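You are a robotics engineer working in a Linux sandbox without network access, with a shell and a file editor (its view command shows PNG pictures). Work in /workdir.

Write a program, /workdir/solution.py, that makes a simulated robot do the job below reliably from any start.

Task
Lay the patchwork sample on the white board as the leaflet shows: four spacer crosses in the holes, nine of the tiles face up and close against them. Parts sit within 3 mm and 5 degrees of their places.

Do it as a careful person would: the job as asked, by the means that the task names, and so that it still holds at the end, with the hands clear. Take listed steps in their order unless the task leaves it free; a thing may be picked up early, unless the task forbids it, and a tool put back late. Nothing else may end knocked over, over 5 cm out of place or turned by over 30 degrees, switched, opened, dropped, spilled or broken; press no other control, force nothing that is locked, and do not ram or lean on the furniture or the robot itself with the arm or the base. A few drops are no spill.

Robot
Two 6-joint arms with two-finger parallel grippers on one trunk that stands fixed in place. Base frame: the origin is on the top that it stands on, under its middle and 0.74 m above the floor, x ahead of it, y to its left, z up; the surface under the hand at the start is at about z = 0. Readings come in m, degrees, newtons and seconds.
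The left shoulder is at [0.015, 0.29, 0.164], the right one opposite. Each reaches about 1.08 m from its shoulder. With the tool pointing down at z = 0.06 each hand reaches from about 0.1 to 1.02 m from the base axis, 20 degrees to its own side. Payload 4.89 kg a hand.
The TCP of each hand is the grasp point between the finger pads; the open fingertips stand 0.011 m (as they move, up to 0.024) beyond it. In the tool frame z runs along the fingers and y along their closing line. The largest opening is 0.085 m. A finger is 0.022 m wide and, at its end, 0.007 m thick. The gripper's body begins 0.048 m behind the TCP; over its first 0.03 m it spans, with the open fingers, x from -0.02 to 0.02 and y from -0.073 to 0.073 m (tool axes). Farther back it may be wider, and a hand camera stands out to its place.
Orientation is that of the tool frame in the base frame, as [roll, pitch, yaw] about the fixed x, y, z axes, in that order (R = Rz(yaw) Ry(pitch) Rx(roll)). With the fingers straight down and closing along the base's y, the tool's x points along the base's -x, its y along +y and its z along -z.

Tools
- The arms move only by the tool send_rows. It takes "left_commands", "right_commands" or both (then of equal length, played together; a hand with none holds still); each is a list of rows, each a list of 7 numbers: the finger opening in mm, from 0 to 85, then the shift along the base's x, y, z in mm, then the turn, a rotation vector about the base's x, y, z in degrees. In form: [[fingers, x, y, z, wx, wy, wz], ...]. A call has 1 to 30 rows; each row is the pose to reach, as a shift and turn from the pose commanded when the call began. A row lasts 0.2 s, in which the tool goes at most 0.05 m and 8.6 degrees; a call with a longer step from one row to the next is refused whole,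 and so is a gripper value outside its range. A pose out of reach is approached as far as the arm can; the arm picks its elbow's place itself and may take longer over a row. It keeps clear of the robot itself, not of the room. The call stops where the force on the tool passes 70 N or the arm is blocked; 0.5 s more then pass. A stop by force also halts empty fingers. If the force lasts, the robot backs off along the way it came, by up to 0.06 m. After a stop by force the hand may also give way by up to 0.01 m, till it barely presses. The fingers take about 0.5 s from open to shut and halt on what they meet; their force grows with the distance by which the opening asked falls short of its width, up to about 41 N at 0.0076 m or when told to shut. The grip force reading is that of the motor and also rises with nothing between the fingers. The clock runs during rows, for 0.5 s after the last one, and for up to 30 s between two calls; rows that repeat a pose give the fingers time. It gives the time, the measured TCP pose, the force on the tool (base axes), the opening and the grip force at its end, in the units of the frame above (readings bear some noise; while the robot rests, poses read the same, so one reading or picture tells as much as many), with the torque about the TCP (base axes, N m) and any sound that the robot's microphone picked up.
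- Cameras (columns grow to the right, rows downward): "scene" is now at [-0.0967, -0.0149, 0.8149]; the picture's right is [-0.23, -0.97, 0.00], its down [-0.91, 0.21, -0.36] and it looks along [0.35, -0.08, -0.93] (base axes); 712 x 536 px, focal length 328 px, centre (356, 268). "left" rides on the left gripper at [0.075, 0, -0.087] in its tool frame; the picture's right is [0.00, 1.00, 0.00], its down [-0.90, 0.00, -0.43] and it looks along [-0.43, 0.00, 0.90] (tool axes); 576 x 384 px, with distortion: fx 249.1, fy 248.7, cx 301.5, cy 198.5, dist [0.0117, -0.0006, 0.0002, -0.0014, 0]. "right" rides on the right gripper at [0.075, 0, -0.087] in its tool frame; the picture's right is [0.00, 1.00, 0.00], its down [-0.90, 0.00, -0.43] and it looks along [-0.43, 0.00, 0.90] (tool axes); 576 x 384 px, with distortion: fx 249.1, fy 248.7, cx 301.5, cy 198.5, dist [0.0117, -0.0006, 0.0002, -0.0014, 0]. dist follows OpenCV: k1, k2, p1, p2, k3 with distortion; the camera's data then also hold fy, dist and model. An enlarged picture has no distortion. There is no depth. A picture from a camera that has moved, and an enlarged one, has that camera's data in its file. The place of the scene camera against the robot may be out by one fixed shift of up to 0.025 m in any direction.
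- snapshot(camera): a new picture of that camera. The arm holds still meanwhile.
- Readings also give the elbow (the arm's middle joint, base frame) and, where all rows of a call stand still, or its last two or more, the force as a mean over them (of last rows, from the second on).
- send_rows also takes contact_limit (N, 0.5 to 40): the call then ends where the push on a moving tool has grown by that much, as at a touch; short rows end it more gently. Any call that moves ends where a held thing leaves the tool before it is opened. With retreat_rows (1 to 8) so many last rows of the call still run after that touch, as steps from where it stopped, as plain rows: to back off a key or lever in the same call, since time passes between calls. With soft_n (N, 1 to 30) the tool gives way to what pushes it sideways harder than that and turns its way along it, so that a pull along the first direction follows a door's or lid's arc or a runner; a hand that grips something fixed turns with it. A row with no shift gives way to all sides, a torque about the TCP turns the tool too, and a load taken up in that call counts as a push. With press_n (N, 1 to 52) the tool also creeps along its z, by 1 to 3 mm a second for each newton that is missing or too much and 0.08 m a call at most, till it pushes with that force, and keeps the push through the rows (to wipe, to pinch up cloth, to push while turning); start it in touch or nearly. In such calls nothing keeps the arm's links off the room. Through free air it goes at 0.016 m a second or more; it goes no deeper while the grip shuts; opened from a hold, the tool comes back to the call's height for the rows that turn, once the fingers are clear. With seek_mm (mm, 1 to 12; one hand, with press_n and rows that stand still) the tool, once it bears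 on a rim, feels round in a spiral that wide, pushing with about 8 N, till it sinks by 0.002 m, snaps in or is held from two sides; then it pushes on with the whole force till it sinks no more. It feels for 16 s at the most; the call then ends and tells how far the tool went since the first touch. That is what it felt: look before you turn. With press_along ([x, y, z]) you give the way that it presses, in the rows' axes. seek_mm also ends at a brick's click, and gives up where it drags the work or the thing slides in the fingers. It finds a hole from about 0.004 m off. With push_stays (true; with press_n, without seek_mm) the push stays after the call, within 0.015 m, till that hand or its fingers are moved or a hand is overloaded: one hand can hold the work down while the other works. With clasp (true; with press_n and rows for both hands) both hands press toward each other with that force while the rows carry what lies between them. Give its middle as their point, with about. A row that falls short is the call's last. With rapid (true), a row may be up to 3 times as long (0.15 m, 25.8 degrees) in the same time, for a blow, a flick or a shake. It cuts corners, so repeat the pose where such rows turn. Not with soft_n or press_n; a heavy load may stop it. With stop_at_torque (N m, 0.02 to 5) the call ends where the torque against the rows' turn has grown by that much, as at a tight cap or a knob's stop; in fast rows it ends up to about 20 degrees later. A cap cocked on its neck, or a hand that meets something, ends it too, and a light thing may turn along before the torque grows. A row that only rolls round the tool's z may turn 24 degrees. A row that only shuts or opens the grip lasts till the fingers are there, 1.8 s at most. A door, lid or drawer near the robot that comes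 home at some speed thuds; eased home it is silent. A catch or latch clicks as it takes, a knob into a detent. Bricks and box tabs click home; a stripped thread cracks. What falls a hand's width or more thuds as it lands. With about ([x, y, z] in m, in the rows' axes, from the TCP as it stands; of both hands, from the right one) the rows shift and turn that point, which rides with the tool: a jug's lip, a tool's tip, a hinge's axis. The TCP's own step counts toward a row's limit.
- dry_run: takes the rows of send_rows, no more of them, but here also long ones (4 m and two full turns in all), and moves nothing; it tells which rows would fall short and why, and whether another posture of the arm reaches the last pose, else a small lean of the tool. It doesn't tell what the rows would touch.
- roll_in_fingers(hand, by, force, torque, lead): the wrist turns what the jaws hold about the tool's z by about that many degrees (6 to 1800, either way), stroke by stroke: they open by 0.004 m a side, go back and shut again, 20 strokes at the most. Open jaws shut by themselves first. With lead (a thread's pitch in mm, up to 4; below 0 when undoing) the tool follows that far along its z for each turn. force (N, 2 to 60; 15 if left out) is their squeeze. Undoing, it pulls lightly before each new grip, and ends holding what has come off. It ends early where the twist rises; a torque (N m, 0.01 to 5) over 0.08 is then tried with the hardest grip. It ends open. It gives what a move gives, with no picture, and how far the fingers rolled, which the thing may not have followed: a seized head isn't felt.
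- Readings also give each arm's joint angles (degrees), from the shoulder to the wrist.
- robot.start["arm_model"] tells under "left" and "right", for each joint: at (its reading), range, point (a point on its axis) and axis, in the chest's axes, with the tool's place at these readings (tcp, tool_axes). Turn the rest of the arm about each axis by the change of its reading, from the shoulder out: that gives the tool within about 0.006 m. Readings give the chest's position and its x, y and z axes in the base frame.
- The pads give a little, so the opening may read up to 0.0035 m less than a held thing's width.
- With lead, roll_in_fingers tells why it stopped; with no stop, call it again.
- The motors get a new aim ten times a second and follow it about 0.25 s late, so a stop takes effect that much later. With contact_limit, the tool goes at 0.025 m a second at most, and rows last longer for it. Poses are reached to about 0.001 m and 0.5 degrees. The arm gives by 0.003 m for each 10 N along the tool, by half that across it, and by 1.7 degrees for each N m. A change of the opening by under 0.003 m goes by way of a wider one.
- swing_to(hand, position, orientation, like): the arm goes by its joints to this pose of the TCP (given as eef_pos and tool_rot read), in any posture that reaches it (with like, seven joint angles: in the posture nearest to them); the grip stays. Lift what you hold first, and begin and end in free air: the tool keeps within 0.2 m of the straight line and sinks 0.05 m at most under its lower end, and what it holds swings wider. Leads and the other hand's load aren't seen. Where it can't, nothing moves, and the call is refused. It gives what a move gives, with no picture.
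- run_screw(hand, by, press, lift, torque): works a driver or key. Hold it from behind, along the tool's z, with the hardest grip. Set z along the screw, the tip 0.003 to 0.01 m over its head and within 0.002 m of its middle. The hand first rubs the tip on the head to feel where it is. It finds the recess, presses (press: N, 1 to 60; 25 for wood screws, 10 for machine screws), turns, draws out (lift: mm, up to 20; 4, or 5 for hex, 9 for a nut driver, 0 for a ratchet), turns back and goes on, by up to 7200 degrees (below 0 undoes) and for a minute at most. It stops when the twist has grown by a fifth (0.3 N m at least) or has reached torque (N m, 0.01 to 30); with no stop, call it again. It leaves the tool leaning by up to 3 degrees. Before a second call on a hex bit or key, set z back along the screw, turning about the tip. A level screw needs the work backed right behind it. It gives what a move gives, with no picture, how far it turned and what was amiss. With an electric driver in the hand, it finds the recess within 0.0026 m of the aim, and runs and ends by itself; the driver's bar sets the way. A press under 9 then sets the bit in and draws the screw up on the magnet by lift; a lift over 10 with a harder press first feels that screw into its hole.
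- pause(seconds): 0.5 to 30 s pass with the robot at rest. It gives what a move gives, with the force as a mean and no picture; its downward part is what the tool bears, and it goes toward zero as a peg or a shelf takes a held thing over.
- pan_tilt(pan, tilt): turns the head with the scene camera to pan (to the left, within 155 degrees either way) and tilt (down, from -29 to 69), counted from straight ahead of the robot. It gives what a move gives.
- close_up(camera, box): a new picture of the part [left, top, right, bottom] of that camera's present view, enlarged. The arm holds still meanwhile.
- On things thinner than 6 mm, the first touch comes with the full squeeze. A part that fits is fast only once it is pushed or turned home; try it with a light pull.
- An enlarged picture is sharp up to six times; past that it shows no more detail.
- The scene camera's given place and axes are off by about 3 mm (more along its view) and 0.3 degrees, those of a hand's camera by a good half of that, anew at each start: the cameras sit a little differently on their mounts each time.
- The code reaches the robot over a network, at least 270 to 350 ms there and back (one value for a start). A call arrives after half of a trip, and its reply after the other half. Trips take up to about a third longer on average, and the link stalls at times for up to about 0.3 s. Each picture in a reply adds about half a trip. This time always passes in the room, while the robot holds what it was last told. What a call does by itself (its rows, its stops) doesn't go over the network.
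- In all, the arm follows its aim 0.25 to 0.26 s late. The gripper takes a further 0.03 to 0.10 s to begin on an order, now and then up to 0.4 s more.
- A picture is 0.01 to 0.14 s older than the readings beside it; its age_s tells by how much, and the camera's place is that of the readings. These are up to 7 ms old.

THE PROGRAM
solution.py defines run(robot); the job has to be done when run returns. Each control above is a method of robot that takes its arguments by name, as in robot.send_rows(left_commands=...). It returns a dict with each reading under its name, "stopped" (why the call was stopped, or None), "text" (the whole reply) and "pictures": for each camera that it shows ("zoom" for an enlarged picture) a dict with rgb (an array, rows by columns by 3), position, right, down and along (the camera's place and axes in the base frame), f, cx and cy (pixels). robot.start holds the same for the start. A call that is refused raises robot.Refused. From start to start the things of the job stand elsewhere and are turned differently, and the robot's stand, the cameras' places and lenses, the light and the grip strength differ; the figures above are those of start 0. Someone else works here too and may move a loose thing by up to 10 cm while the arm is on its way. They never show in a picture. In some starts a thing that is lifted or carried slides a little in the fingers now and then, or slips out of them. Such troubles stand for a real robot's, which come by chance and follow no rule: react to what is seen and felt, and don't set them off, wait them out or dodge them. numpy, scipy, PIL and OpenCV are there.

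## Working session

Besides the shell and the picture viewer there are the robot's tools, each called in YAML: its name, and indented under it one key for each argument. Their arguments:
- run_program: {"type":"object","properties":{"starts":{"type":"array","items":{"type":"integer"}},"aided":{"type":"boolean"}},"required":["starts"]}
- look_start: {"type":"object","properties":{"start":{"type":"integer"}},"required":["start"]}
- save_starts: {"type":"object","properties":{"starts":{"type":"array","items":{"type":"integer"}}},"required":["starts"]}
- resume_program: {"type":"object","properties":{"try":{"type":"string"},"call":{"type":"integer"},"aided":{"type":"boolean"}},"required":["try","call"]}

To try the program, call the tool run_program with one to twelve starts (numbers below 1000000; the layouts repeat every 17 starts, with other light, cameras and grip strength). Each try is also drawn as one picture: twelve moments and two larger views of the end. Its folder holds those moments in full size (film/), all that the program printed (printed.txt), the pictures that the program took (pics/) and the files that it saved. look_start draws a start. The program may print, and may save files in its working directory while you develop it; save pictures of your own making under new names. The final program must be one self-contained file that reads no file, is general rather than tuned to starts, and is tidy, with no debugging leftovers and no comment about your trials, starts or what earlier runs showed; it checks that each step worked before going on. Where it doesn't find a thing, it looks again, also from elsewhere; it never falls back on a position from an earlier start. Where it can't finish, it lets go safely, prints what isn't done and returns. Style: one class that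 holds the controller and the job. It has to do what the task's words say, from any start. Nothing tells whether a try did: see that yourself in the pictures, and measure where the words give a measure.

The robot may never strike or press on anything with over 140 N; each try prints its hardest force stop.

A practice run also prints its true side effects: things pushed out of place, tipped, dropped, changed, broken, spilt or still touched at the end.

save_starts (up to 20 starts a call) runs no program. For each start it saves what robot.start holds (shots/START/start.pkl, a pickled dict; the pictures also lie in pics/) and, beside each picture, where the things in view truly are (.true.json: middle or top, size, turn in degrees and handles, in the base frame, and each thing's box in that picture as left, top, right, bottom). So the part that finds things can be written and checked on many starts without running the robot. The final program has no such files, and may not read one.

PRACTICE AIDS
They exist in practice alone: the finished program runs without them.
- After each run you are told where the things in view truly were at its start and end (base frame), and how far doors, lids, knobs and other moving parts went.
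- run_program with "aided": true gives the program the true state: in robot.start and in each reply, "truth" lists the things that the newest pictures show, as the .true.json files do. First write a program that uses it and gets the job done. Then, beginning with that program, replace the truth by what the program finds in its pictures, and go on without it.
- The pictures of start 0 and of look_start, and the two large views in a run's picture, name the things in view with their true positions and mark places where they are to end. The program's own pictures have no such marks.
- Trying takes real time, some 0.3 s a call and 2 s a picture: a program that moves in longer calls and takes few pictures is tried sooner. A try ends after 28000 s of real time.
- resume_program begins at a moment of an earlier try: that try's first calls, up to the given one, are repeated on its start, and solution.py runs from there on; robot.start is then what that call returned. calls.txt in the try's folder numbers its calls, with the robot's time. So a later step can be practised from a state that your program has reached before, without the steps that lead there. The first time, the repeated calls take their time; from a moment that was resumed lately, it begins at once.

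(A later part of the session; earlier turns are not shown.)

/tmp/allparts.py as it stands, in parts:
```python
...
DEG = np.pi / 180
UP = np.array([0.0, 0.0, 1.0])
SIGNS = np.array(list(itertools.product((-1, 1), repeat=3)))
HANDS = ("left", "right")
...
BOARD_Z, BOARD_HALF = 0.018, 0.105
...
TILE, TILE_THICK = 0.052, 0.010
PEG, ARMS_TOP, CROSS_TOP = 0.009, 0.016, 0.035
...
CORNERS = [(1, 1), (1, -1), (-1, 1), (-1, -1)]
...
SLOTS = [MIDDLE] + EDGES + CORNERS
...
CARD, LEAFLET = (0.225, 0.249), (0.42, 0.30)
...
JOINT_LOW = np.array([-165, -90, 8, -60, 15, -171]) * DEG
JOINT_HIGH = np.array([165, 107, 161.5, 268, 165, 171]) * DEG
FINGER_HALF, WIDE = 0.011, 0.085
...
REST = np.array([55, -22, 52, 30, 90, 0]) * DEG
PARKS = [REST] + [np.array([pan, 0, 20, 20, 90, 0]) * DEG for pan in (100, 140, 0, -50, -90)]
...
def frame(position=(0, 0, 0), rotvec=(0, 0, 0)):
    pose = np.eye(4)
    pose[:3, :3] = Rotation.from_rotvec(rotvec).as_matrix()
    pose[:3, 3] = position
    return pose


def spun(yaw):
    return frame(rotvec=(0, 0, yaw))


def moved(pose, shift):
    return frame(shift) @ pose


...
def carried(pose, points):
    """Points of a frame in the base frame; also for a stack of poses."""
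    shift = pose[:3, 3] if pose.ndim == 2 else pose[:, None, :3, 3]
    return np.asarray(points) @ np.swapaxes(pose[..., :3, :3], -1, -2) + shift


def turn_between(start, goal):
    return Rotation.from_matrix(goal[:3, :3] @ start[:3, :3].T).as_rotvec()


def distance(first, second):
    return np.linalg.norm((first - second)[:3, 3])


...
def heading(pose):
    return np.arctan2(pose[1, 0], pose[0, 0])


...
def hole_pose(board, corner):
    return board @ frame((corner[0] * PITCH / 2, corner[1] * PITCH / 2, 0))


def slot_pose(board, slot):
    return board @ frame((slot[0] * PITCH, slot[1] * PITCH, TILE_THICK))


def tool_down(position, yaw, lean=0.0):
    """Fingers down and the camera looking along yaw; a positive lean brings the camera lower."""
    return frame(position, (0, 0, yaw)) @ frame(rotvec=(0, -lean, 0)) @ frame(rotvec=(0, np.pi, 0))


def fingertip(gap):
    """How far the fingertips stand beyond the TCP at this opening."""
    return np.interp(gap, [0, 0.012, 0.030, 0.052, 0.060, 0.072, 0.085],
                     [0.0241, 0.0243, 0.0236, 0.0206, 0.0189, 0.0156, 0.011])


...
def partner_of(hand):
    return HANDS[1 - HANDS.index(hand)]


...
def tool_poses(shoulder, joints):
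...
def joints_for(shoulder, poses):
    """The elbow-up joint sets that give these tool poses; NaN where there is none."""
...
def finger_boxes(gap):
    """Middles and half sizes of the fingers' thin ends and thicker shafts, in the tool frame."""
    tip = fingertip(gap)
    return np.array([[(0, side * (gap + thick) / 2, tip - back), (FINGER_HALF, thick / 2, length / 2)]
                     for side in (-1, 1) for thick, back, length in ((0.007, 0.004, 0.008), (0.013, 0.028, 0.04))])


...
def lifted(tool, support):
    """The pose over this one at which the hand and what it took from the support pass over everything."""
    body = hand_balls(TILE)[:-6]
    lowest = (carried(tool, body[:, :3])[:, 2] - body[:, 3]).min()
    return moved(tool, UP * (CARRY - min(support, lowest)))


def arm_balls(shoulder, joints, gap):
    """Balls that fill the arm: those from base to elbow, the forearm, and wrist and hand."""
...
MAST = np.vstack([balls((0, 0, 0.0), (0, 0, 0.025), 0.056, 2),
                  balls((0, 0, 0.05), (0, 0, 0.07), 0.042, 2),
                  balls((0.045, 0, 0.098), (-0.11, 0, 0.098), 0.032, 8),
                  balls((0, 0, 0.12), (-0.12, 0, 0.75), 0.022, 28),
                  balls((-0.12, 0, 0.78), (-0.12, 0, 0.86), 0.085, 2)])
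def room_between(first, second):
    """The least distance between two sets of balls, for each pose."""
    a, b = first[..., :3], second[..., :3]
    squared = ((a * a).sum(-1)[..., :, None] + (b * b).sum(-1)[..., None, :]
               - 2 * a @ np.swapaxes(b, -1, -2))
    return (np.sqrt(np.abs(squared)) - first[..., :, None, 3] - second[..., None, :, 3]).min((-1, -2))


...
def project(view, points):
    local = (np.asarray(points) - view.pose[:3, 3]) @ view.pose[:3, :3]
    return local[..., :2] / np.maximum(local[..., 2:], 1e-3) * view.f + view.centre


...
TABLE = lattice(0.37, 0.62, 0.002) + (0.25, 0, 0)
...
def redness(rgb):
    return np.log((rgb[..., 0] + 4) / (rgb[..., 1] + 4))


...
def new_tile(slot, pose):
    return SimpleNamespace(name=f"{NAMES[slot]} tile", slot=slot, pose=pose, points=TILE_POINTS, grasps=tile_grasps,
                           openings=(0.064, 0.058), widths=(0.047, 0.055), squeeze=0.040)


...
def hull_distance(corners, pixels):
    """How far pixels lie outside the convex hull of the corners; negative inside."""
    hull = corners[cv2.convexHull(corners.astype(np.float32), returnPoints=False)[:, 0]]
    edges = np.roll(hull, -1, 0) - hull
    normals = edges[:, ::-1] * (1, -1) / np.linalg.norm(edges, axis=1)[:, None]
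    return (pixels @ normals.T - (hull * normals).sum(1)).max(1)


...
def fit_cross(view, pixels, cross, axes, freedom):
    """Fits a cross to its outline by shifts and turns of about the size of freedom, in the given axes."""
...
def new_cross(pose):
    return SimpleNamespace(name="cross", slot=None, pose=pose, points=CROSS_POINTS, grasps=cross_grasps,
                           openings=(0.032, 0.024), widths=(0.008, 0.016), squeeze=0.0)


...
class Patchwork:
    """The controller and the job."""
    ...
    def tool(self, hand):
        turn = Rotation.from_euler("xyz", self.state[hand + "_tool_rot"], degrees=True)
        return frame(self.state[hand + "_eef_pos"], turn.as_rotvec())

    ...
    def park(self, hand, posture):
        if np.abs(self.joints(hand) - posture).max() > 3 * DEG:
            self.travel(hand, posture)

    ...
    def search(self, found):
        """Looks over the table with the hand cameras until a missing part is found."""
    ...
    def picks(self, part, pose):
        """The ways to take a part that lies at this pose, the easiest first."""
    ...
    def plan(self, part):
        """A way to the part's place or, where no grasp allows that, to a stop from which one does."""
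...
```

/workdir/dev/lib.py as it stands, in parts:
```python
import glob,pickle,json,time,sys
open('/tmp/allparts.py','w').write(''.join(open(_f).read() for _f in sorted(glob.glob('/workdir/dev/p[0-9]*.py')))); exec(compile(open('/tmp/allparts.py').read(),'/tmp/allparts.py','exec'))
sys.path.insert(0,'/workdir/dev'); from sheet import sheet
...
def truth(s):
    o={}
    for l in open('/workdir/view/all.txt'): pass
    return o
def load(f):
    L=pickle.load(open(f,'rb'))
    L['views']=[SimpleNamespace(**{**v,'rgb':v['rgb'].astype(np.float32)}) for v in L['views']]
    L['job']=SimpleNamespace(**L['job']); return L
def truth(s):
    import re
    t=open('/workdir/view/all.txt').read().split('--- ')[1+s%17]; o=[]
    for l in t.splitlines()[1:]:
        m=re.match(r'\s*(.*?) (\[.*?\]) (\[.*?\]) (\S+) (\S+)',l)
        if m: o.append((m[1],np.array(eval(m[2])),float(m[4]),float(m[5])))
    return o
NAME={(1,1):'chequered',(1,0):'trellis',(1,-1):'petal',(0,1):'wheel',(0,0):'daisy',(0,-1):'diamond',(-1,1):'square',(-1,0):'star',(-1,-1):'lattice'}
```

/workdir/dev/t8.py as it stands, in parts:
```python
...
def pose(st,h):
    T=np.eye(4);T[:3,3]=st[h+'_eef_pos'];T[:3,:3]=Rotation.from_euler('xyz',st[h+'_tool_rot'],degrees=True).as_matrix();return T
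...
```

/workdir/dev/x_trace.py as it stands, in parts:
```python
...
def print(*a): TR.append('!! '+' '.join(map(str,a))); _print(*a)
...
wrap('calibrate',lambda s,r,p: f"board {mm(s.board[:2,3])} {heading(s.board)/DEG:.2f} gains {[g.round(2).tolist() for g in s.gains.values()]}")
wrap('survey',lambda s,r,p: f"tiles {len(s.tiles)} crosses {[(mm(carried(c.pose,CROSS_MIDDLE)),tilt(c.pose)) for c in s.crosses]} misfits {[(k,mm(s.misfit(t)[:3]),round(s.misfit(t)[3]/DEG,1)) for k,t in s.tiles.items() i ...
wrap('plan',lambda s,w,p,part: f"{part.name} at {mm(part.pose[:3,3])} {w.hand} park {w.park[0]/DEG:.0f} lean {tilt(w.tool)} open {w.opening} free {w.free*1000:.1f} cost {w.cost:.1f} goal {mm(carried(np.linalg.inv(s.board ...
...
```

View /workdir/view/a.png

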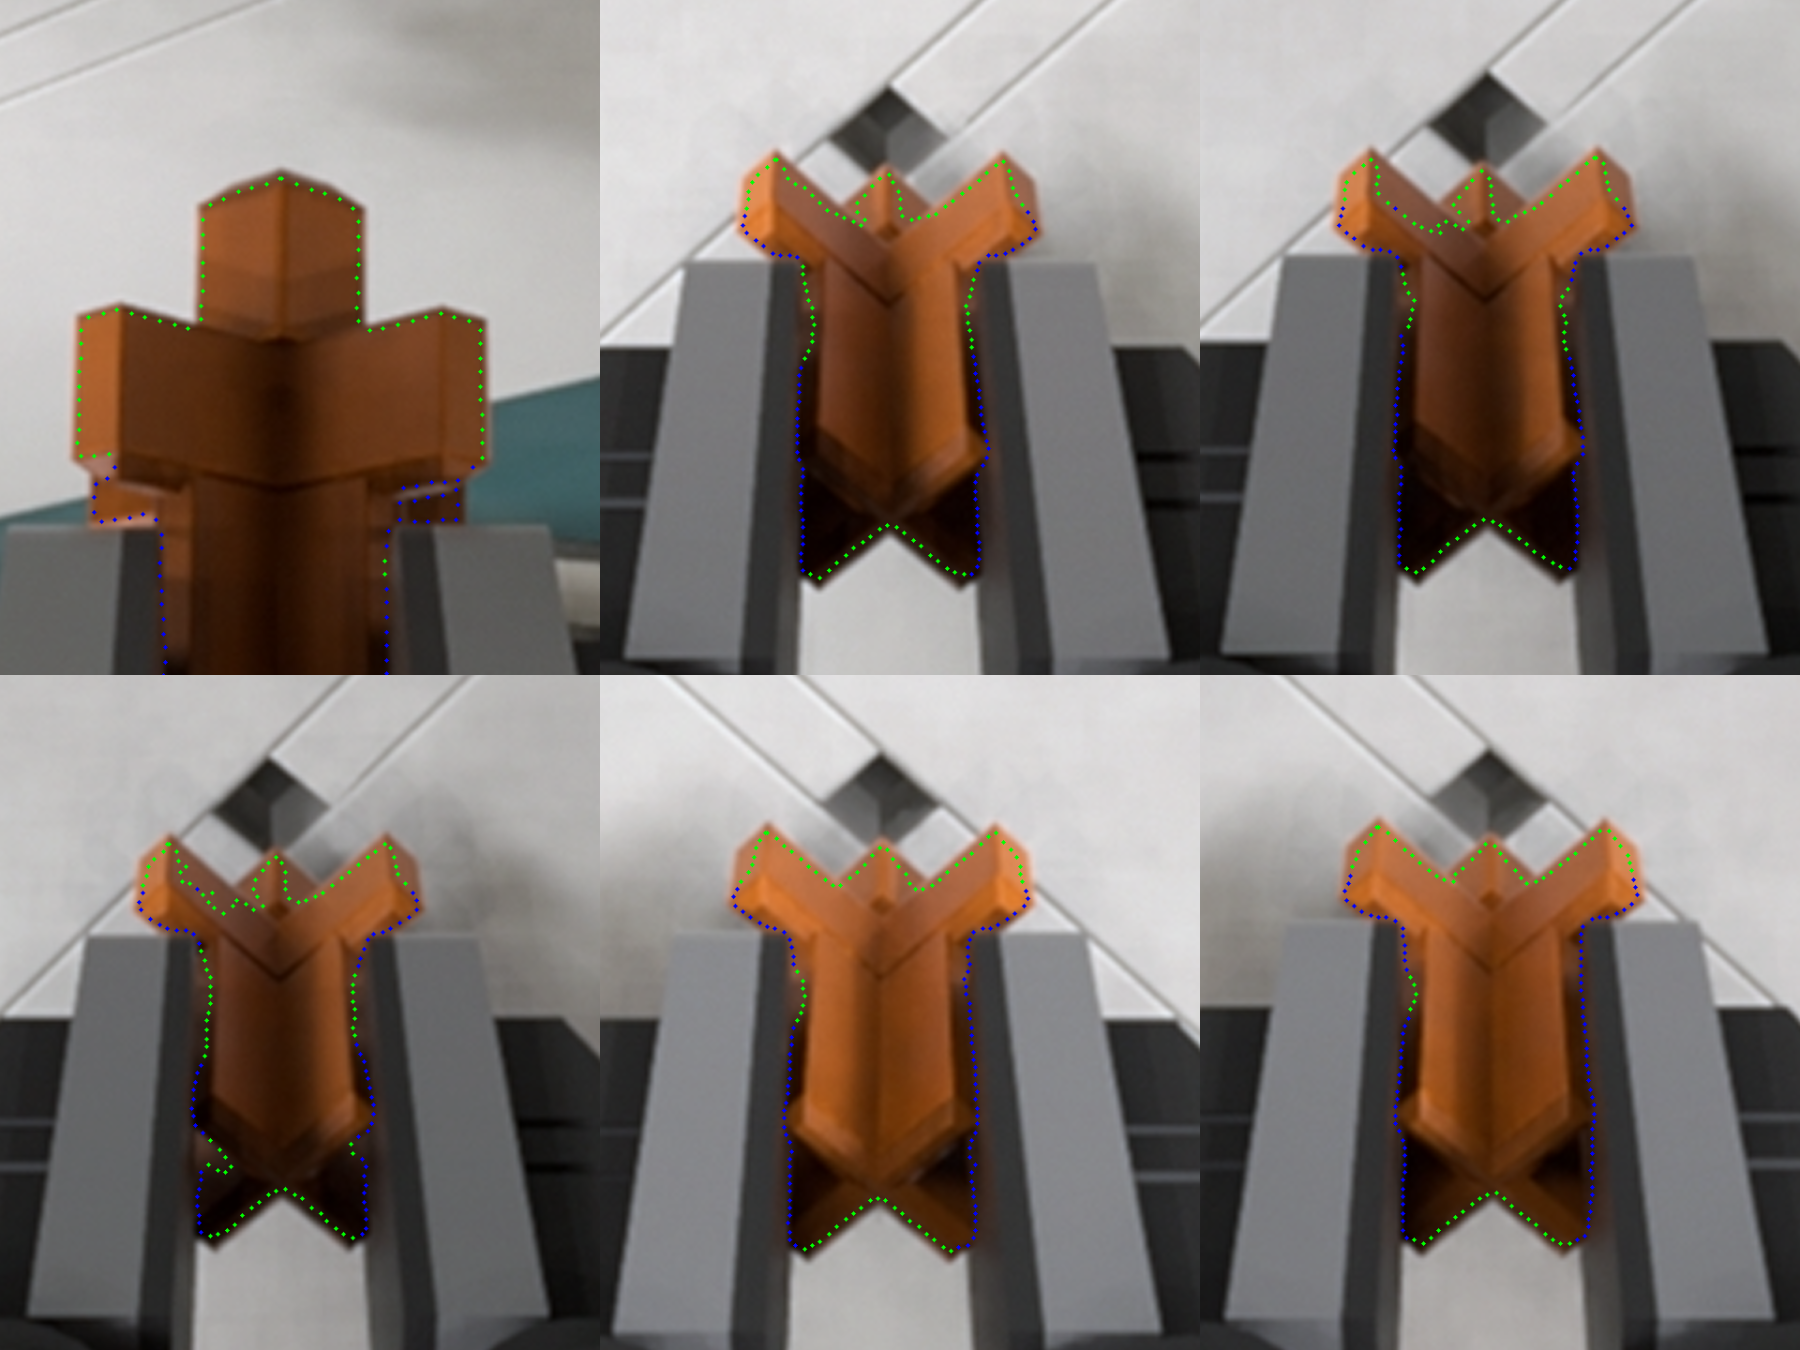

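```bash
cd /workdir && cat > /tmp/a.py <<'E'
import sys; sys.path.insert(0,'/workdir/dev')
from lib import *
import lib
L=load('/workdir/runs/011_start0/log.pkl')
def outl(view,mode):
    rgb=cv2.resize(cv2.GaussianBlur(view.rgb,(0,0),0.7),None,fx=2,fy=2)
    red=redness(rgb)
    if mode[0]=='t': m=red>mode[1]
    else:
        d=rgb[...,0]-rgb[...,2]
        m=(red>0.35)|((d>0.4*cv2.dilate(d,np.ones((7,7))))&(red>mode[1]))
    c=max(cv2.findContours(m.astype(np.uint8),cv2.RETR_EXTERNAL,cv2.CHAIN_APPROX_NONE)[0],key=lambda c:cv2.contourArea(c)*(abs(c[:,0].mean(0)-(576,360)).max()<120))
    p=c[:,0]/2-.25
    return p[np.linspace(0,len(p)-1,240).astype(int)]
nom=np.linalg.inv(tool_down(UP*(ARMS_TOP+.006),np.pi/4)@frame(-UP*fingertip(.012)))
for mode in (('t',.43),('t',.25),('t',.15),('t',.1),('d',.08)):
  print(mode)
  for i in (37,40,41,42,43,52,55):
    v=L['views'][i]; px=outl(v,mode)
    for centre,half in finger_boxes(v.gap):
        px=px[hull_distance(project(v,carried(v.tool,centre+SIGNS*(half+.0008))),px)>0]
    out=[]
    for off in ((0,0,0),(.003,0,0),(0,0,.004),(.002,0,-.004)):
        e=v.tool@moved(nom,off)
        for k in range(2): e,err=fit_cross(v,px,e,v.tool,[0.003,0.001,0.003,0.01,0.2,0.03])
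        g=np.linalg.inv(v.tool)@e
        out.append(((g-nom)[[0,2],3]*1000).round(1).tolist()+[round(turn_between(nom,g)[1]/DEG,1)])
    print(i,len(px),round(err*1000,2),str(out).replace('np.float64',''))
E
python3 /tmp/a.py
```

```text
('t', 0.43)
37 129 0.22 [[1.0, -1.4, (-0.5)], [1.1, -1.5, (-0.4)], [1.0, -1.3, (-0.5)], [1.3, -1.8, (-0.4)]]
40 124 0.3 [[3.8, -6.2, (-1.1)], [3.8, -6.4, (-1.2)], [3.8, -6.3, (-1.1)], [3.8, -6.3, (-1.1)]]
41 142 0.24 [[19.0, -22.1, (7.2)], [19.0, -21.9, (7.6)], [19.0, -21.9, (7.6)], [15.9, -22.8, (0.2)]]
42 150 0.3 [[10.6, -14.2, (2.5)], [10.4, -13.8, (2.6)], [10.7, -14.2, (2.5)], [10.4, -13.7, (2.6)]]
43 158 0.32 [[15.0, -20.7, (1.6)], [15.0, -20.7, (1.4)], [15.2, -21.1, (1.3)], [15.0, -20.7, (1.6)]]
52 105 0.12 [[0.5, -0.0, (0.3)], [0.6, -0.1, (0.3)], [0.4, 0.2, (0.3)], [0.7, -0.3, (0.3)]]
55 99 0.1 [[-0.0, -0.3, (-0.2)], [0.2, -0.5, (-0.2)], [-0.2, -0.1, (-0.3)], [0.3, -0.8, (-0.2)]]
('t', 0.25)
37 96 0.08 [[0.8, -0.6, (-0.2)], [0.9, -0.8, (-0.2)], [0.7, -0.5, (-0.2)], [1.1, -1.0, (-0.2)]]
40 95 0.07 [[0.5, -0.5, (-0.6)], [0.6, -0.6, (-0.6)], [0.4, -0.4, (-0.6)], [0.8, -0.9, (-0.6)]]
41 94 0.08 [[0.6, -0.4, (-0.3)], [0.7, -0.6, (-0.3)], [0.3, 0.0, (-0.3)], [1.0, -1.1, (-0.2)]]
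42 95 0.08 [[0.4, -0.2, (-0.5)], [0.5, -0.4, (-0.5)], [0.1, 0.2, (-0.6)], [0.6, -0.6, (-0.5)]]
43 93 0.1 [[0.2, -0.1, (-0.7)], [0.3, -0.2, (-0.7)], [0.0, 0.2, (-0.7)], [0.5, -0.6, (-0.7)]]
52 95 0.07 [[0.2, -0.0, (-0.8)], [0.3, -0.1, (-0.8)], [0.1, 0.2, (-0.8)], [0.4, -0.3, (-0.8)]]
55 93 0.07 [[-0.1, -0.2, (-0.7)], [-0.0, -0.3, (-0.7)], [-0.2, -0.1, (-0.7)], [0.1, -0.5, (-0.7)]]
('t', 0.15)
37 98 0.1 [[0.6, -0.2, (-0.3)], [0.7, -0.4, (-0.3)], [0.4, -0.0, (-0.3)], [0.9, -0.7, (-0.3)]]
40 96 0.09 [[0.5, -0.6, (-0.7)], [0.6, -0.7, (-0.7)], [0.3, -0.3, (-0.7)], [0.8, -1.0, (-0.7)]]
41 96 0.1 [[0.1, 0.2, (-0.5)], [0.3, -0.0, (-0.4)], [0.0, 0.4, (-0.5)], [0.6, -0.5, (-0.4)]]
42 97 0.1 [[0.0, 0.1, (-0.8)], [0.1, 0.0, (-0.8)], [-0.1, 0.4, (-0.9)], [0.3, -0.2, (-0.8)]]
43 95 0.12 [[0.0, 0.1, (-0.9)], [0.1, -0.0, (-0.9)], [-0.2, 0.4, (-1.0)], [0.3, -0.3, (-0.9)]]
52 94 0.08 [[0.1, 0.2, (-0.7)], [0.2, 0.1, (-0.7)], [-0.1, 0.5, (-0.8)], [0.3, -0.1, (-0.7)]]
55 93 0.07 [[-0.5, 0.2, (-1.1)], [-0.4, 0.1, (-1.1)], [-0.6, 0.3, (-1.1)], [-0.3, -0.0, (-1.0)]]
('t', 0.1)
37 97 0.11 [[0.8, -0.5, (-0.5)], [0.8, -0.7, (-0.4)], [0.6, -0.4, (-0.5)], [1.0, -0.9, (-0.4)]]
40 95 0.11 [[0.3, -0.2, (-0.9)], [0.4, -0.4, (-0.9)], [0.1, -0.0, (-0.9)], [0.5, -0.6, (-0.9)]]
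41 96 0.11 [[0.2, 0.2, (-0.3)], [0.4, -0.1, (-0.3)], [0.1, 0.4, (-0.3)], [0.7, -0.6, (-0.2)]]
42 95 0.12 [[0.0, 0.2, (-0.8)], [0.2, -0.0, (-0.7)], [-0.1, 0.4, (-0.8)], [0.3, -0.2, (-0.7)]]
43 94 0.13 [[-0.0, 0.2, (-1.0)], [0.1, 0.1, (-1.0)], [-0.1, 0.4, (-0.9)], [0.2, -0.1, (-1.0)]]
52 94 0.09 [[0.3, -0.1, (-0.9)], [0.3, -0.1, (-0.9)], [0.2, 0.1, (-0.9)], [0.4, -0.3, (-0.9)]]
55 92 0.08 [[-0.3, -0.1, (-1.0)], [-0.2, -0.1, (-1.0)], [-0.3, 0.0, (-1.0)], [-0.1, -0.2, (-1.0)]]
('d', 0.08)
37 94 0.1 [[0.6, -0.5, (-0.5)], [0.8, -0.8, (-0.5)], [0.5, -0.4, (-0.5)], [1.0, -1.1, (-0.5)]]
40 93 0.1 [[0.1, -0.2, (-0.9)], [0.2, -0.3, (-0.8)], [0.0, -0.0, (-0.9)], [0.3, -0.5, (-0.8)]]
41 94 0.09 [[0.4, -0.3, (-0.4)], [0.5, -0.4, (-0.4)], [0.3, -0.1, (-0.4)], [0.7, -0.7, (-0.3)]]
42 94 0.11 [[-0.0, 0.1, (-0.8)], [0.1, -0.1, (-0.8)], [-0.1, 0.2, (-0.8)], [0.4, -0.5, (-0.8)]]
43 92 0.13 [[0.4, -0.7, (-1.1)], [0.5, -0.9, (-1.1)], [0.4, -0.6, (-1.1)], [0.7, -1.2, (-1.1)]]
52 91 0.09 [[0.1, -0.0, (-1.0)], [0.3, -0.3, (-1.0)], [-0.0, 0.1, (-1.0)], [0.5, -0.6, (-1.0)]]
55 89 0.08 [[-0.1, -0.4, (-1.0)], [-0.0, -0.5, (-1.0)], [-0.2, -0.3, (-1.0)], [0.1, -0.8, (-1.0)]]
```

```bash
cd /workdir; sed -n 1,26p view/all.txt; cat > /tmp/a.py <<'E'
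import sys; sys.path.insert(0,'/workdir/dev')
from lib import *
for s in range(17):
    t=truth(s); print(s,[k for k,n in NAME.items() if not any(n in x[0] for x in t)], sum('cross' in x[0] and 'stand' not in x[0] for x in t), [(x[0][:6],x[1][:2].tolist()) for x in t if x[1][0]<0.2 and 'tile' in x[0]])
E
python3 /tmp/a.py
```

```text
--- 0
    spacer cross [0.417, -0.238, 0.018] [0.024, 0.024, 0.035] -27.0 0
    spacer cross [0.45, -0.354, 0.027] [0.024, 0.024, 0.035] -86.0 0
    spacer cross [0.452, -0.399, 0.027] [0.024, 0.024, 0.035] -86.0 0
    spacer cross [0.35, -0.385, 0.018] [0.024, 0.024, 0.035] 10.0 0
    daisy tile [0.306, 0.268, 0.005] [0.052, 0.052, 0.01] -77.0 0
    trellis tile [0.281, -0.304, 0.005] [0.052, 0.052, 0.01] 172.0 0
    star tile [0.129, 0.28, 0.005] [0.052, 0.052, 0.01] 76.0 0
    diamond tile [0.42, 0.073, 0.005] [0.052, 0.052, 0.01] -85.0 0
    chequered tile [0.115, -0.076, 0.005] [0.052, 0.052, 0.01] -140.0 0
    petal tile [0.192, -0.268, 0.005] [0.052, 0.052, 0.01] 136.0 0
    lattice tile [0.429, 0.202, 0.005] [0.052, 0.052, 0.01] 65.0 0
    leaflet [0.6, 0.088, 0.133] [0.42, 0.193, 0.265] -94.0 0
    pattern card [0.62, -0.301, 0.111] [0.225, 0.165, 0.222] -69.0 0
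    spacer stand [0.451, -0.376, 0.009] [0.18, 0.05, 0.018] -86.0 0
    striped tile [0.34, 0.08, 0.005] [0.052, 0.052, 0.01] -90.0 0
    cube pattern tile [0.25, 0.17, 0.005] [0.052, 0.052, 0.01] -90.0 0
--- 1
    spacer cross [0.361, -0.224, 0.018] [0.024, 0.024, 0.035] -143.0 0
    spacer cross [0.375, -0.277, 0.018] [0.024, 0.024, 0.035] -125.0 0
    spacer cross [0.282, -0.369, 0.018] [0.024, 0.024, 0.035] 140.0 0
    spacer cross [0.321, -0.458, 0.018] [0.024, 0.024, 0.035] 176.0 0
    daisy tile [0.329, 0.241, 0.005] [0.052, 0.052, 0.01] -100.0 0
    trellis tile [0.295, -0.231, 0.005] [0.052, 0.052, 0.01] -74.0 0
    star tile [0.06, 0.15, 0.005] [0.052, 0.052, 0.01] 135.0 0
    wheel tile [0.06, -0.244, 0.005] [0.052, 0.052, 0.01] 144.0 0
0 [(0, 1), (-1, 1)] 4 [('star t', [0.129, 0.28]), ('cheque', [0.115, -0.076]), ('petal ', [0.192, -0.268])]
1 [(-1, 1)] 4 [('star t', [0.06, 0.15]), ('wheel ', [0.06, -0.244]), ('cheque', [0.168, 0.088]), ('petal ', [0.12, -0.069])]
2 [] 4 [('wheel ', [0.136, -0.197]), ('cheque', [0.018, 0.118]), ('petal ', [0.1, 0.017])]
3 [] 4 [('wheel ', [0.088, -0.15]), ('petal ', [0.193, -0.16])]
4 [] 4 [('wheel ', [0.193, -0.28]), ('cheque', [0.163, 0.131]), ('petal ', [0.08, -0.074])]
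5 [(0, 1)] 4 [('star t', [0.185, 0.303]), ('cheque', [0.097, 0.055]), ('petal ', [-0.001, -0.156])]
6 [] 4 [('wheel ', [0.102, -0.247])]
7 [] 4 [('wheel ', [0.127, -0.264]), ('cheque', [0.12, 0.144])]
8 [] 4 [('wheel ', [0.179, -0.387]), ('petal ', [0.127, -0.204])]
9 [(-1, 0)] 4 [('petal ', [0.157, -0.037])]
10 [] 4 [('star t', [0.089, 0.221]), ('wheel ', [0.187, -0.263]), ('cheque', [0.114, 0.052]), ('petal ', [0.139, -0.073])]
11 [] 4 [('star t', [0.071, 0.259]), ('wheel ', [0.194, -0.386]), ('cheque', [0.105, 0.07]), ('petal ', [0.102, -0.182]), ('square', [0.176, -0.264])]
12 [(-1, 0)] 4 [('wheel ', [0.075, -0.251]), ('petal ', [0.143, -0.066])]
13 [] 4 [('wheel ', [0.178, -0.309]), ('cheque', [0.172, 0.099]), ('petal ', [0.194, -0.153])]
14 [(0, 0)] 4 [('wheel ', [0.108, -0.167]), ('cheque', [0.016, 0.251]), ('petal ', [0.025, 0.106]), ('square', [0.16, -0.035])]
15 [] 3 [('star t', [0.091, 0.23]), ('wheel ', [0.046, -0.287]), ('cheque', [0.125, 0.109]), ('petal ', [0.174, -0.268])]
16 [] 4 [('star t', [0.136, 0.271]), ('cheque', [0.11, 0.094])]
```

```bash
cd /workdir && cat > dev/off.py <<'E'
from lib import *
import lib
FACES=load('/workdir/runs/011_start0/log.pkl')['job'].faces
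def set_joints(p,hand,j):
    T=tool_poses(p.shoulder[hand],j[None])[0]
    p.state[hand+'_joint angles']=np.insert(j/DEG,2,0); p.state[hand+'_eef_pos']=T[:3,3]; p.state[hand+'_tool_rot']=Rotation.from_matrix(T[:3,:3]).as_euler('xyz',degrees=True); p.aim[hand]=T
def offline(s,crosses_done=True):
    st=pickle.load(open(f'/workdir/shots/{s}/start.pkl','rb'))
    p=Patchwork(SimpleNamespace(start=st)); p.faces=FACES
    for h in HANDS: set_joints(p,h,REST)
    p.bare=np.ones(TABLE.shape[:2],bool); t=truth(s); sg={}
    def block(pos,yaw,a,b): p.bare&=~(np.abs(carried(np.linalg.inv(frame(pos)@spun(yaw*DEG)),TABLE)[...,:2])<(a,b)).all(2)
    for n,pos,yaw,tilt in t:
        if n.startswith('striped'): p.board=frame((pos[0]-.02,pos[1]-.18,BOARD_Z)); block(p.board[:3,3],0,.105,.105); block(p.board[:3,3],0,.012,.126)
        if n.startswith(('striped','cube')): block(pos,yaw,.026,.026)
        if 'stand' in n: block(pos,yaw,.09,.025)
        if n=='leaflet': sg[0]=(frame((*pos[:2],0.01))@spun((yaw+90)*DEG)@frame((-.085,0,0))@frame(rotvec=(0,-60*DEG,0)),LEAFLET)
        if 'card' in n: sg[1]=(frame((*pos[:2],0.01))@spun((yaw+90)*DEG)@frame((-.072,0,0))@frame(rotvec=(0,-60*DEG,0)),CARD)
        for k,nm in NAME.items():
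            if n.startswith(nm): p.tiles[k]=new_tile(k,frame((*pos[:2],.01))@spun((yaw+90)*DEG))
    p.signs=[sg[0],sg[1]]
    if crosses_done: p.crosses=[new_cross(moved(hole_pose(p.board,c),-UP*PEG)) for c in CORNERS]
    return p
def rooms(p,hand,joints,partner):
    trunk,forearm,wrist=arm_balls(p.shoulder[hand],joints,p.opening[hand])
    moving=np.concatenate([trunk[:,6:],forearm,wrist],1)
    standing=np.concatenate(arm_balls(p.shoulder[partner_of(hand)],partner[None],WIDE),1)
    return np.array([room_between(trunk,wrist),room_between(forearm,wrist[:,11:]),room_between(moving,MAST),room_between(moving,standing),np.minimum(joints-JOINT_LOW,JOINT_HIGH-joints).min(1)]).T
E
cat > /tmp/a.py <<'E'
import sys; sys.path.insert(0,'/workdir/dev')
from off import *
J=load('/workdir/runs/011_start0/log.pkl')['job']
print([(s[0][:3,3],heading(s[0])/DEG) for s in J.signs]); print([(s[0][:3,3],heading(s[0])/DEG) for s in offline(0).signs]); print(J.tiles[(0,1)].pose, J.shoulder)
for s in range(17):
    p=offline(s)
    if s==0: p.tiles[(0,1)]=new_tile((0,1),J.tiles[(0,1)].pose)
    out=[]
    for k in SLOTS:
        if k not in p.tiles: continue
        t=p.tiles[k]
        try:
            w=p.plan(t)
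            d=distance(w.goal,slot_pose(p.board,k))
            if w.cost>3 or d>.02: out.append(f"{NAME[k]}{t.pose[:2,3]} {w.hand[0]} p{w.park[0]/DEG:.0f} l{np.arccos(-w.tool[2,2])/DEG:.0f} f{w.free*1e3:.1f} c{w.cost:.1f} {'RELAY' if d>.02 else ''}")
        except Trouble as e: out.append(f"{NAME[k]}{t.pose[:2,3]} FAIL picks {len(p.picks(t,t.pose))}")
        t.pose=slot_pose(p.board,k)
    print(s,out)
E
time python3 /tmp/a.py
```

```text
[(array([0.504 , 0.0955, 0.0044]), np.float64(-4.322975665408942)), (array([ 0.5422, -0.3299,  0.0075]), np.float64(21.41378033914049))]
[(array([0.5152, 0.0939, 0.01  ]), np.float64(-4.0)), (array([ 0.5528, -0.3268,  0.01  ]), np.float64(21.0))]
[[ 0.9349 -0.3549  0.      0.1038]
 [ 0.3549  0.9349  0.     -0.3077]
 [ 0.      0.      1.      0.01  ]
 [ 0.      0.      0.      1.    ]] {'left': array([0.0601, 0.4199, 0.1641]), 'right': array([ 0.0601, -0.4201,  0.1641])}
0 ['wheel[ 0.1038 -0.3077] FAIL picks 0', 'star[0.129 0.28 ] r p55 l20 f32.3 c4.2 ']
1 ['wheel[ 0.06  -0.244] l p100 lnan f31.8 c4.1 ']/tmp/a.py:15: RuntimeWarning: invalid value encountered in arccos
  if w.cost>3 or d>.02: out.append(f"{NAME[k]}{t.pose[:2,3]} {w.hand[0]} p{w.park[0]/DEG:.0f} l{np.arccos(-w.tool[2,2])/DEG:.0f} f{w.free*1e3:.1f} c{w.cost:.1f} {'RELAY' if d>.02 else ''}")
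Traceback (most recent call last):
  File "/tmp/a.py", line 6, in <module>
    p=offline(s)
  File "/workdir/dev/off.py", line 22, in offline
    if crosses_done: p.crosses=[new_cross(moved(hole_pose(p.board,c),-UP*PEG)) for c in CORNERS]
                                                ~~~~~~~~~^^^^^^^^^^^
  File "/tmp/allparts.py", line 118, in hole_pose
    return board @ frame((corner[0] * PITCH / 2, corner[1] * PITCH / 2, 0))
           ~~~~~~^~~~~~~~~~~~~~~~~~~~~~~~~~~~~~~~~~~~~~~~~~~~~~~~~~~~~~~~~~
ValueError: matmul: Input operand 0 does not have enough dimensions (has 0, gufunc core with signature (n?,k),(k,m?)->(n?,m?) requires 1)

real	0m7.524s
user	0m8.392s
sys	0m0.700s
```

```bash
cd /workdir && for s in $(seq 0 16); do python3 - $s <<'E'
import sys,re
s=int(sys.argv[1]); t=open('/workdir/view/all.txt').read().split('--- ')[1+s]
print(s,[l.strip()[:60] for l in t.splitlines() if re.search('striped|cube|board',l)])
E
done
```

```text
0 ['striped tile [0.34, 0.08, 0.005] [0.052, 0.052, 0.01] -90.0 ', 'cube pattern tile [0.25, 0.17, 0.005] [0.052, 0.052, 0.01] -']
1 ['striped tile [0.34, 0.13, 0.005] [0.052, 0.052, 0.01] -90.0 ']
2 []
3 ['striped tile [0.34, 0.18, 0.005] [0.052, 0.052, 0.01] -90.0 ']
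4 []
5 ['striped tile [0.29, 0.13, 0.005] [0.052, 0.052, 0.01] -90.0 ']
6 []
7 []
8 []
9 ['cube pattern tile [0.25, 0.32, 0.005] [0.052, 0.052, 0.01] -']
10 []
11 []
12 []
13 []
14 ['striped tile [0.29, 0.33, 0.005] [0.052, 0.052, 0.01] -90.0 ']
15 ['striped tile [0.29, 0.08, 0.005] [0.052, 0.052, 0.01] -90.0 ']
16 []
```

```bash
cd /workdir && cat > /tmp/a.py <<'E'
import sys; sys.path.insert(0,'/workdir/dev')
from off import *
J=load('/workdir/runs/011_start0/log.pkl')['job']
p=offline(0); t=new_tile((0,1),J.tiles[(0,1)].pose)
tools=np.array(list(t.grasps(t.pose)))
for hand in HANDS:
    j=joints_for(p.shoulder[hand],tools); ja=joints_for(p.shoulder[hand],np.array([lifted(x,0) for x in tools]))
    R=np.array([np.minimum(rooms(p,hand,j,pk),rooms(p,hand,ja,pk)) for pk in PARKS])
    sc=np.nan_to_num((R-(.037,.02,.01,.034,0)).min(2),nan=-1)
    for k in np.argsort(-sc.max(0))[:10]:
        b=sc[:,k].argmax(); print(hand,'q',k//9,'lean',[0,10,-10,20,-20,30,-30,40,-40][k%9],'park',b,(R[b,k]*1000).round(0),(j[k]/DEG).round(0))
E
time python3 /tmp/a.py; ls dev; ls runs
```

```text
left q 3 lean 40 park 0 [271.  96.   7.  21. 923.] [ 78.  41. 109. 189.  96.   7.]
left q 3 lean 30 park 1 [ 284.   97.   40.   18. 1003.] [ 77.  38. 104. 172.  94.   7.]
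left q 0 lean -40 park 0 [285. 135.  83.  16. 617.] [ 62.  43.  88. 125.  50.  81.]
left q 2 lean 40 park 0 [285. 135.  83.  16. 617.] [ 62.  43.  88. 125.  50. -99.]
left q 3 lean 20 park 1 [ 289.   99.   62.   15. 1114.] [ 77.  38.  98. 155.  93.   7.]
left q 0 lean -30 park 0 [286. 128.  73.  13. 787.] [ 65.  41.  87. 126.  60.  85.]
left q 2 lean 30 park 0 [286. 128.  73.  13. 787.] [ 65.  41.  87. 126.  60. -95.]
left q 3 lean 10 park 1 [ 287.  100.   55.   12. 1182.] [ 76.  39.  90. 139.  91.   7.]
left q 2 lean 20 park 0 [286. 120.  63.  10. 960.] [ 69.  41.  85. 126.  70. -91.]
left q 0 lean -20 park 1 [286. 120.  63.  10. 960.] [ 69.  41.  85. 126.  70.  89.]
right q 1 lean -40 park 0 [ 21.  46.  87. 382. 107.] [ 64. -10. 155. 115. 118. -39.]
right q 3 lean 40 park 0 [ 21.  67.  87. 382. 107.] [ 64. -10. 155. 115. 118. 141.]
right q 3 lean 30 park 0 [ 17.  73. 122. 425.  19.] [ 56. -23. 160. 119. 114. 129.]
right q 1 lean -30 park 0 [ 17.  53. 129. 425.  19.] [ 56. -23. 160. 119. 114. -51.]
right q 2 lean 40 park 0 [ 16.  94. 180. 429. -15.] [ 10. -13. 154. 101.  97. 172.]
right q 2 lean 30 park 0 [ -1.  95. 179. 464.  36.] [  8. -28. 158. 101.  96. 169.]
right q 0 lean -40 park 0 [ -3.  94. 180. 429. 134.] [ 10. -13. 154. 101.  97.  -8.]
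right q 3 lean 20 park 0 [ -6.  82. 140. 460. -58.] [ 44. -42. 165. 115. 108. 114.]
right q 1 lean -20 park 0 [ -6.  68. 175. 471. -58.] [ 44. -42. 165. 115. 108. -66.]
right q 2 lean 20 park 0 [-27.  96. 178. 481. -13.] [  4. -47. 162.  96.  96. 165.]
build.sh
lib.py
mont.py
off.py
p0_head.py
p1_arm.py
p2_vision.py
p3_motion.py
p4_look.py
p5_job.py
plot.py
sheet.py
t1.py
t10.py
t11.py
t12.py
t13.py
t2.py
t3.py
t4.py
t5.py
t6.py
t7.py
t8.py
t9.py
x_collect1.py
x_collect2.py
x_exp3.py
x_log.py
x_trace.py
xlib.py
002_start1
003_start1
004_start1
005_start1
006_start1
007_start1
008_start0
008_start3
009_start0
009_start3
010_start1
011_start0
real	0m1.519s
user	0m0.943s
sys	0m0.711s
```

```bash
cd /workdir && cat > /tmp/a.py <<'E'
import sys; sys.path.insert(0,'/workdir/dev')
from off import *
p=offline(0)
def grasps(tile,S):
    for q,(lean,off) in itertools.product(range(4),S):
        lean*=DEG
        yield tile@spun(q*np.pi/2)@tool_down((off,0,0.003+FINGER_HALF*abs(np.sin(lean))-TILE_THICK),0,lean)@frame(-UP*fingertip(TILE))
S1=[(l,0) for l in (0,10,-10,20,-20,30,-30,40,-40)]
S2=S1+[(0,.016),(0,-.016)]+[(s*l,-s*.012) for l in (15,30,45) for s in (1,-1)]+[(-60,.012)]
for pos in [(0.104,-0.307),(0.046,-0.287),(0.179,-0.4),(0.179,-0.387),(0.06,-0.244),(0.016,0.251),(0.071,0.259),(0.129,.28),(.075,-.251),(-.001,-.156),(.025,.106),(.018,.118),(.1,.017),(.08,-.074),(.097,.055)]:
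  for S in (S1,S2):
    out=[]
    for yaw in range(0,90,10):
        tools=np.array(list(grasps(frame((*pos,.01))@spun(yaw*DEG),S))); best=[]
        for hand in HANDS:
            p.opening[hand]=.064
            j=joints_for(p.shoulder[hand],tools); ja=joints_for(p.shoulder[hand],np.array([lifted(x,0) for x in tools]))
            R=np.array([np.minimum(rooms(p,hand,j,pk),rooms(p,hand,ja,pk)) for pk in PARKS])
            best.append(np.nan_to_num((R-(.037,.02,.01,.034,0)).min(2),nan=-1).max())
        out.append(f"{'lr'[np.argmax(best)]}{max(best)*1000:4.0f}")
    print(pos if S is S1 else ' '*len(str(pos)),' '.join(out))
E
time python3 /tmp/a.py
```

```text
(0.104, -0.307) l  -1 l  -7 l -12 l -10 l  -4 l   3 l   9 l  14 l   8
                r  13 l   4 l  -3 l   4 l  11 l  18 l  24 l  26 r  20
(0.046, -0.287) r  20 r  21 r  15 r   8 l   3 l  -2 l   3 l   8 r  14
                r  25 r  21 r  20 r  21 r  16 l  10 r  15 r  22 r  26
(0.179, -0.4) l   8 l  13 l   7 l   1 l  -6 l -12 r -15 l  -7 l   2
              l  21 l  28 l  22 l  16 l   9 l   2 r  -0 r   7 r  14
(0.179, -0.387) l   7 l  13 l  14 l   8 l   1 l  -6 l -12 l  -8 l   0
                l  22 l  28 l  29 l  23 l  16 l   9 l   2 r   5 r  12
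(0.06, -0.244) r  49 r  42 r  43 r  43 r  37 l  40 l  40 r  46 r  52
               r  49 r  42 r  43 r  43 r  48 r  52 r  58 r  58 r  52
(0.016, 0.251) l  43 l  33 r  35 l  34 l  40 l  47 l  49 l  45 l  41
               l  43 r  34 l  37 l  45 l  52 l  57 l  49 l  45 l  41
(0.071, 0.259) l  45 l  46 l  40 r  35 r  30 r  23 l  28 l  33 l  36
               l  49 l  49 l  53 l  48 r  43 r  36 l  38 l  45 l  48
(0.129, 0.28) r  29 r  36 r  42 r  46 r  39 r  33 r  26 r  20 r  23
              l  41 l  50 l  56 r  61 r  54 r  48 r  40 r  33 l  34
(0.075, -0.251) r  45 r  44 r  40 r  34 l  32 l  39 l  41 r  49 r  55
                r  51 r  44 r  44 r  45 l  45 r  50 r  57 r  62 r  59
(-0.001, -0.156) l  52 l  48 l  49 l  54 l  61 l  56 l  54 l  56 l  58
                 l  59 l  60 l  60 l  58 l  61 l  56 l  61 l  56 l  58
(0.025, 0.106) r  37 r  30 r  26 r  19 r  23 r  30 r  34 r  41 r  43
               r  37 r  42 r  35 r  31 r  38 r  43 r  46 r  42 r  43
(0.018, 0.118) r  38 r  43 r  37 r  32 r  30 r  37 r  41 r  40 r  36
               r  38 r  43 r  48 r  41 r  42 r  47 r  43 r  40 r  36
(0.1, 0.017) r  17 r  22 r  24 l  19 l  14 l   8 r   2 l   5 r  11
             r  31 r  36 r  38 l  33 l  28 r  22 r  16 l  20 r  26
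(0.08, -0.074) l  16 l  23 l  30 l  36 l  39 l  33 l  26 l  20 l  13
               l  25 l  33 l  40 l  49 l  53 l  47 l  41 r  34 r  27
(0.097, 0.055) r  13 r  20 l  26 l  32 r  38 r  36 r  30 r  23 r  17
               r  28 l  35 r  41 l  47 r  52 r  52 r  45 r  35 r  28
real	0m29.200s
user	0m28.788s
sys	0m0.576s
```

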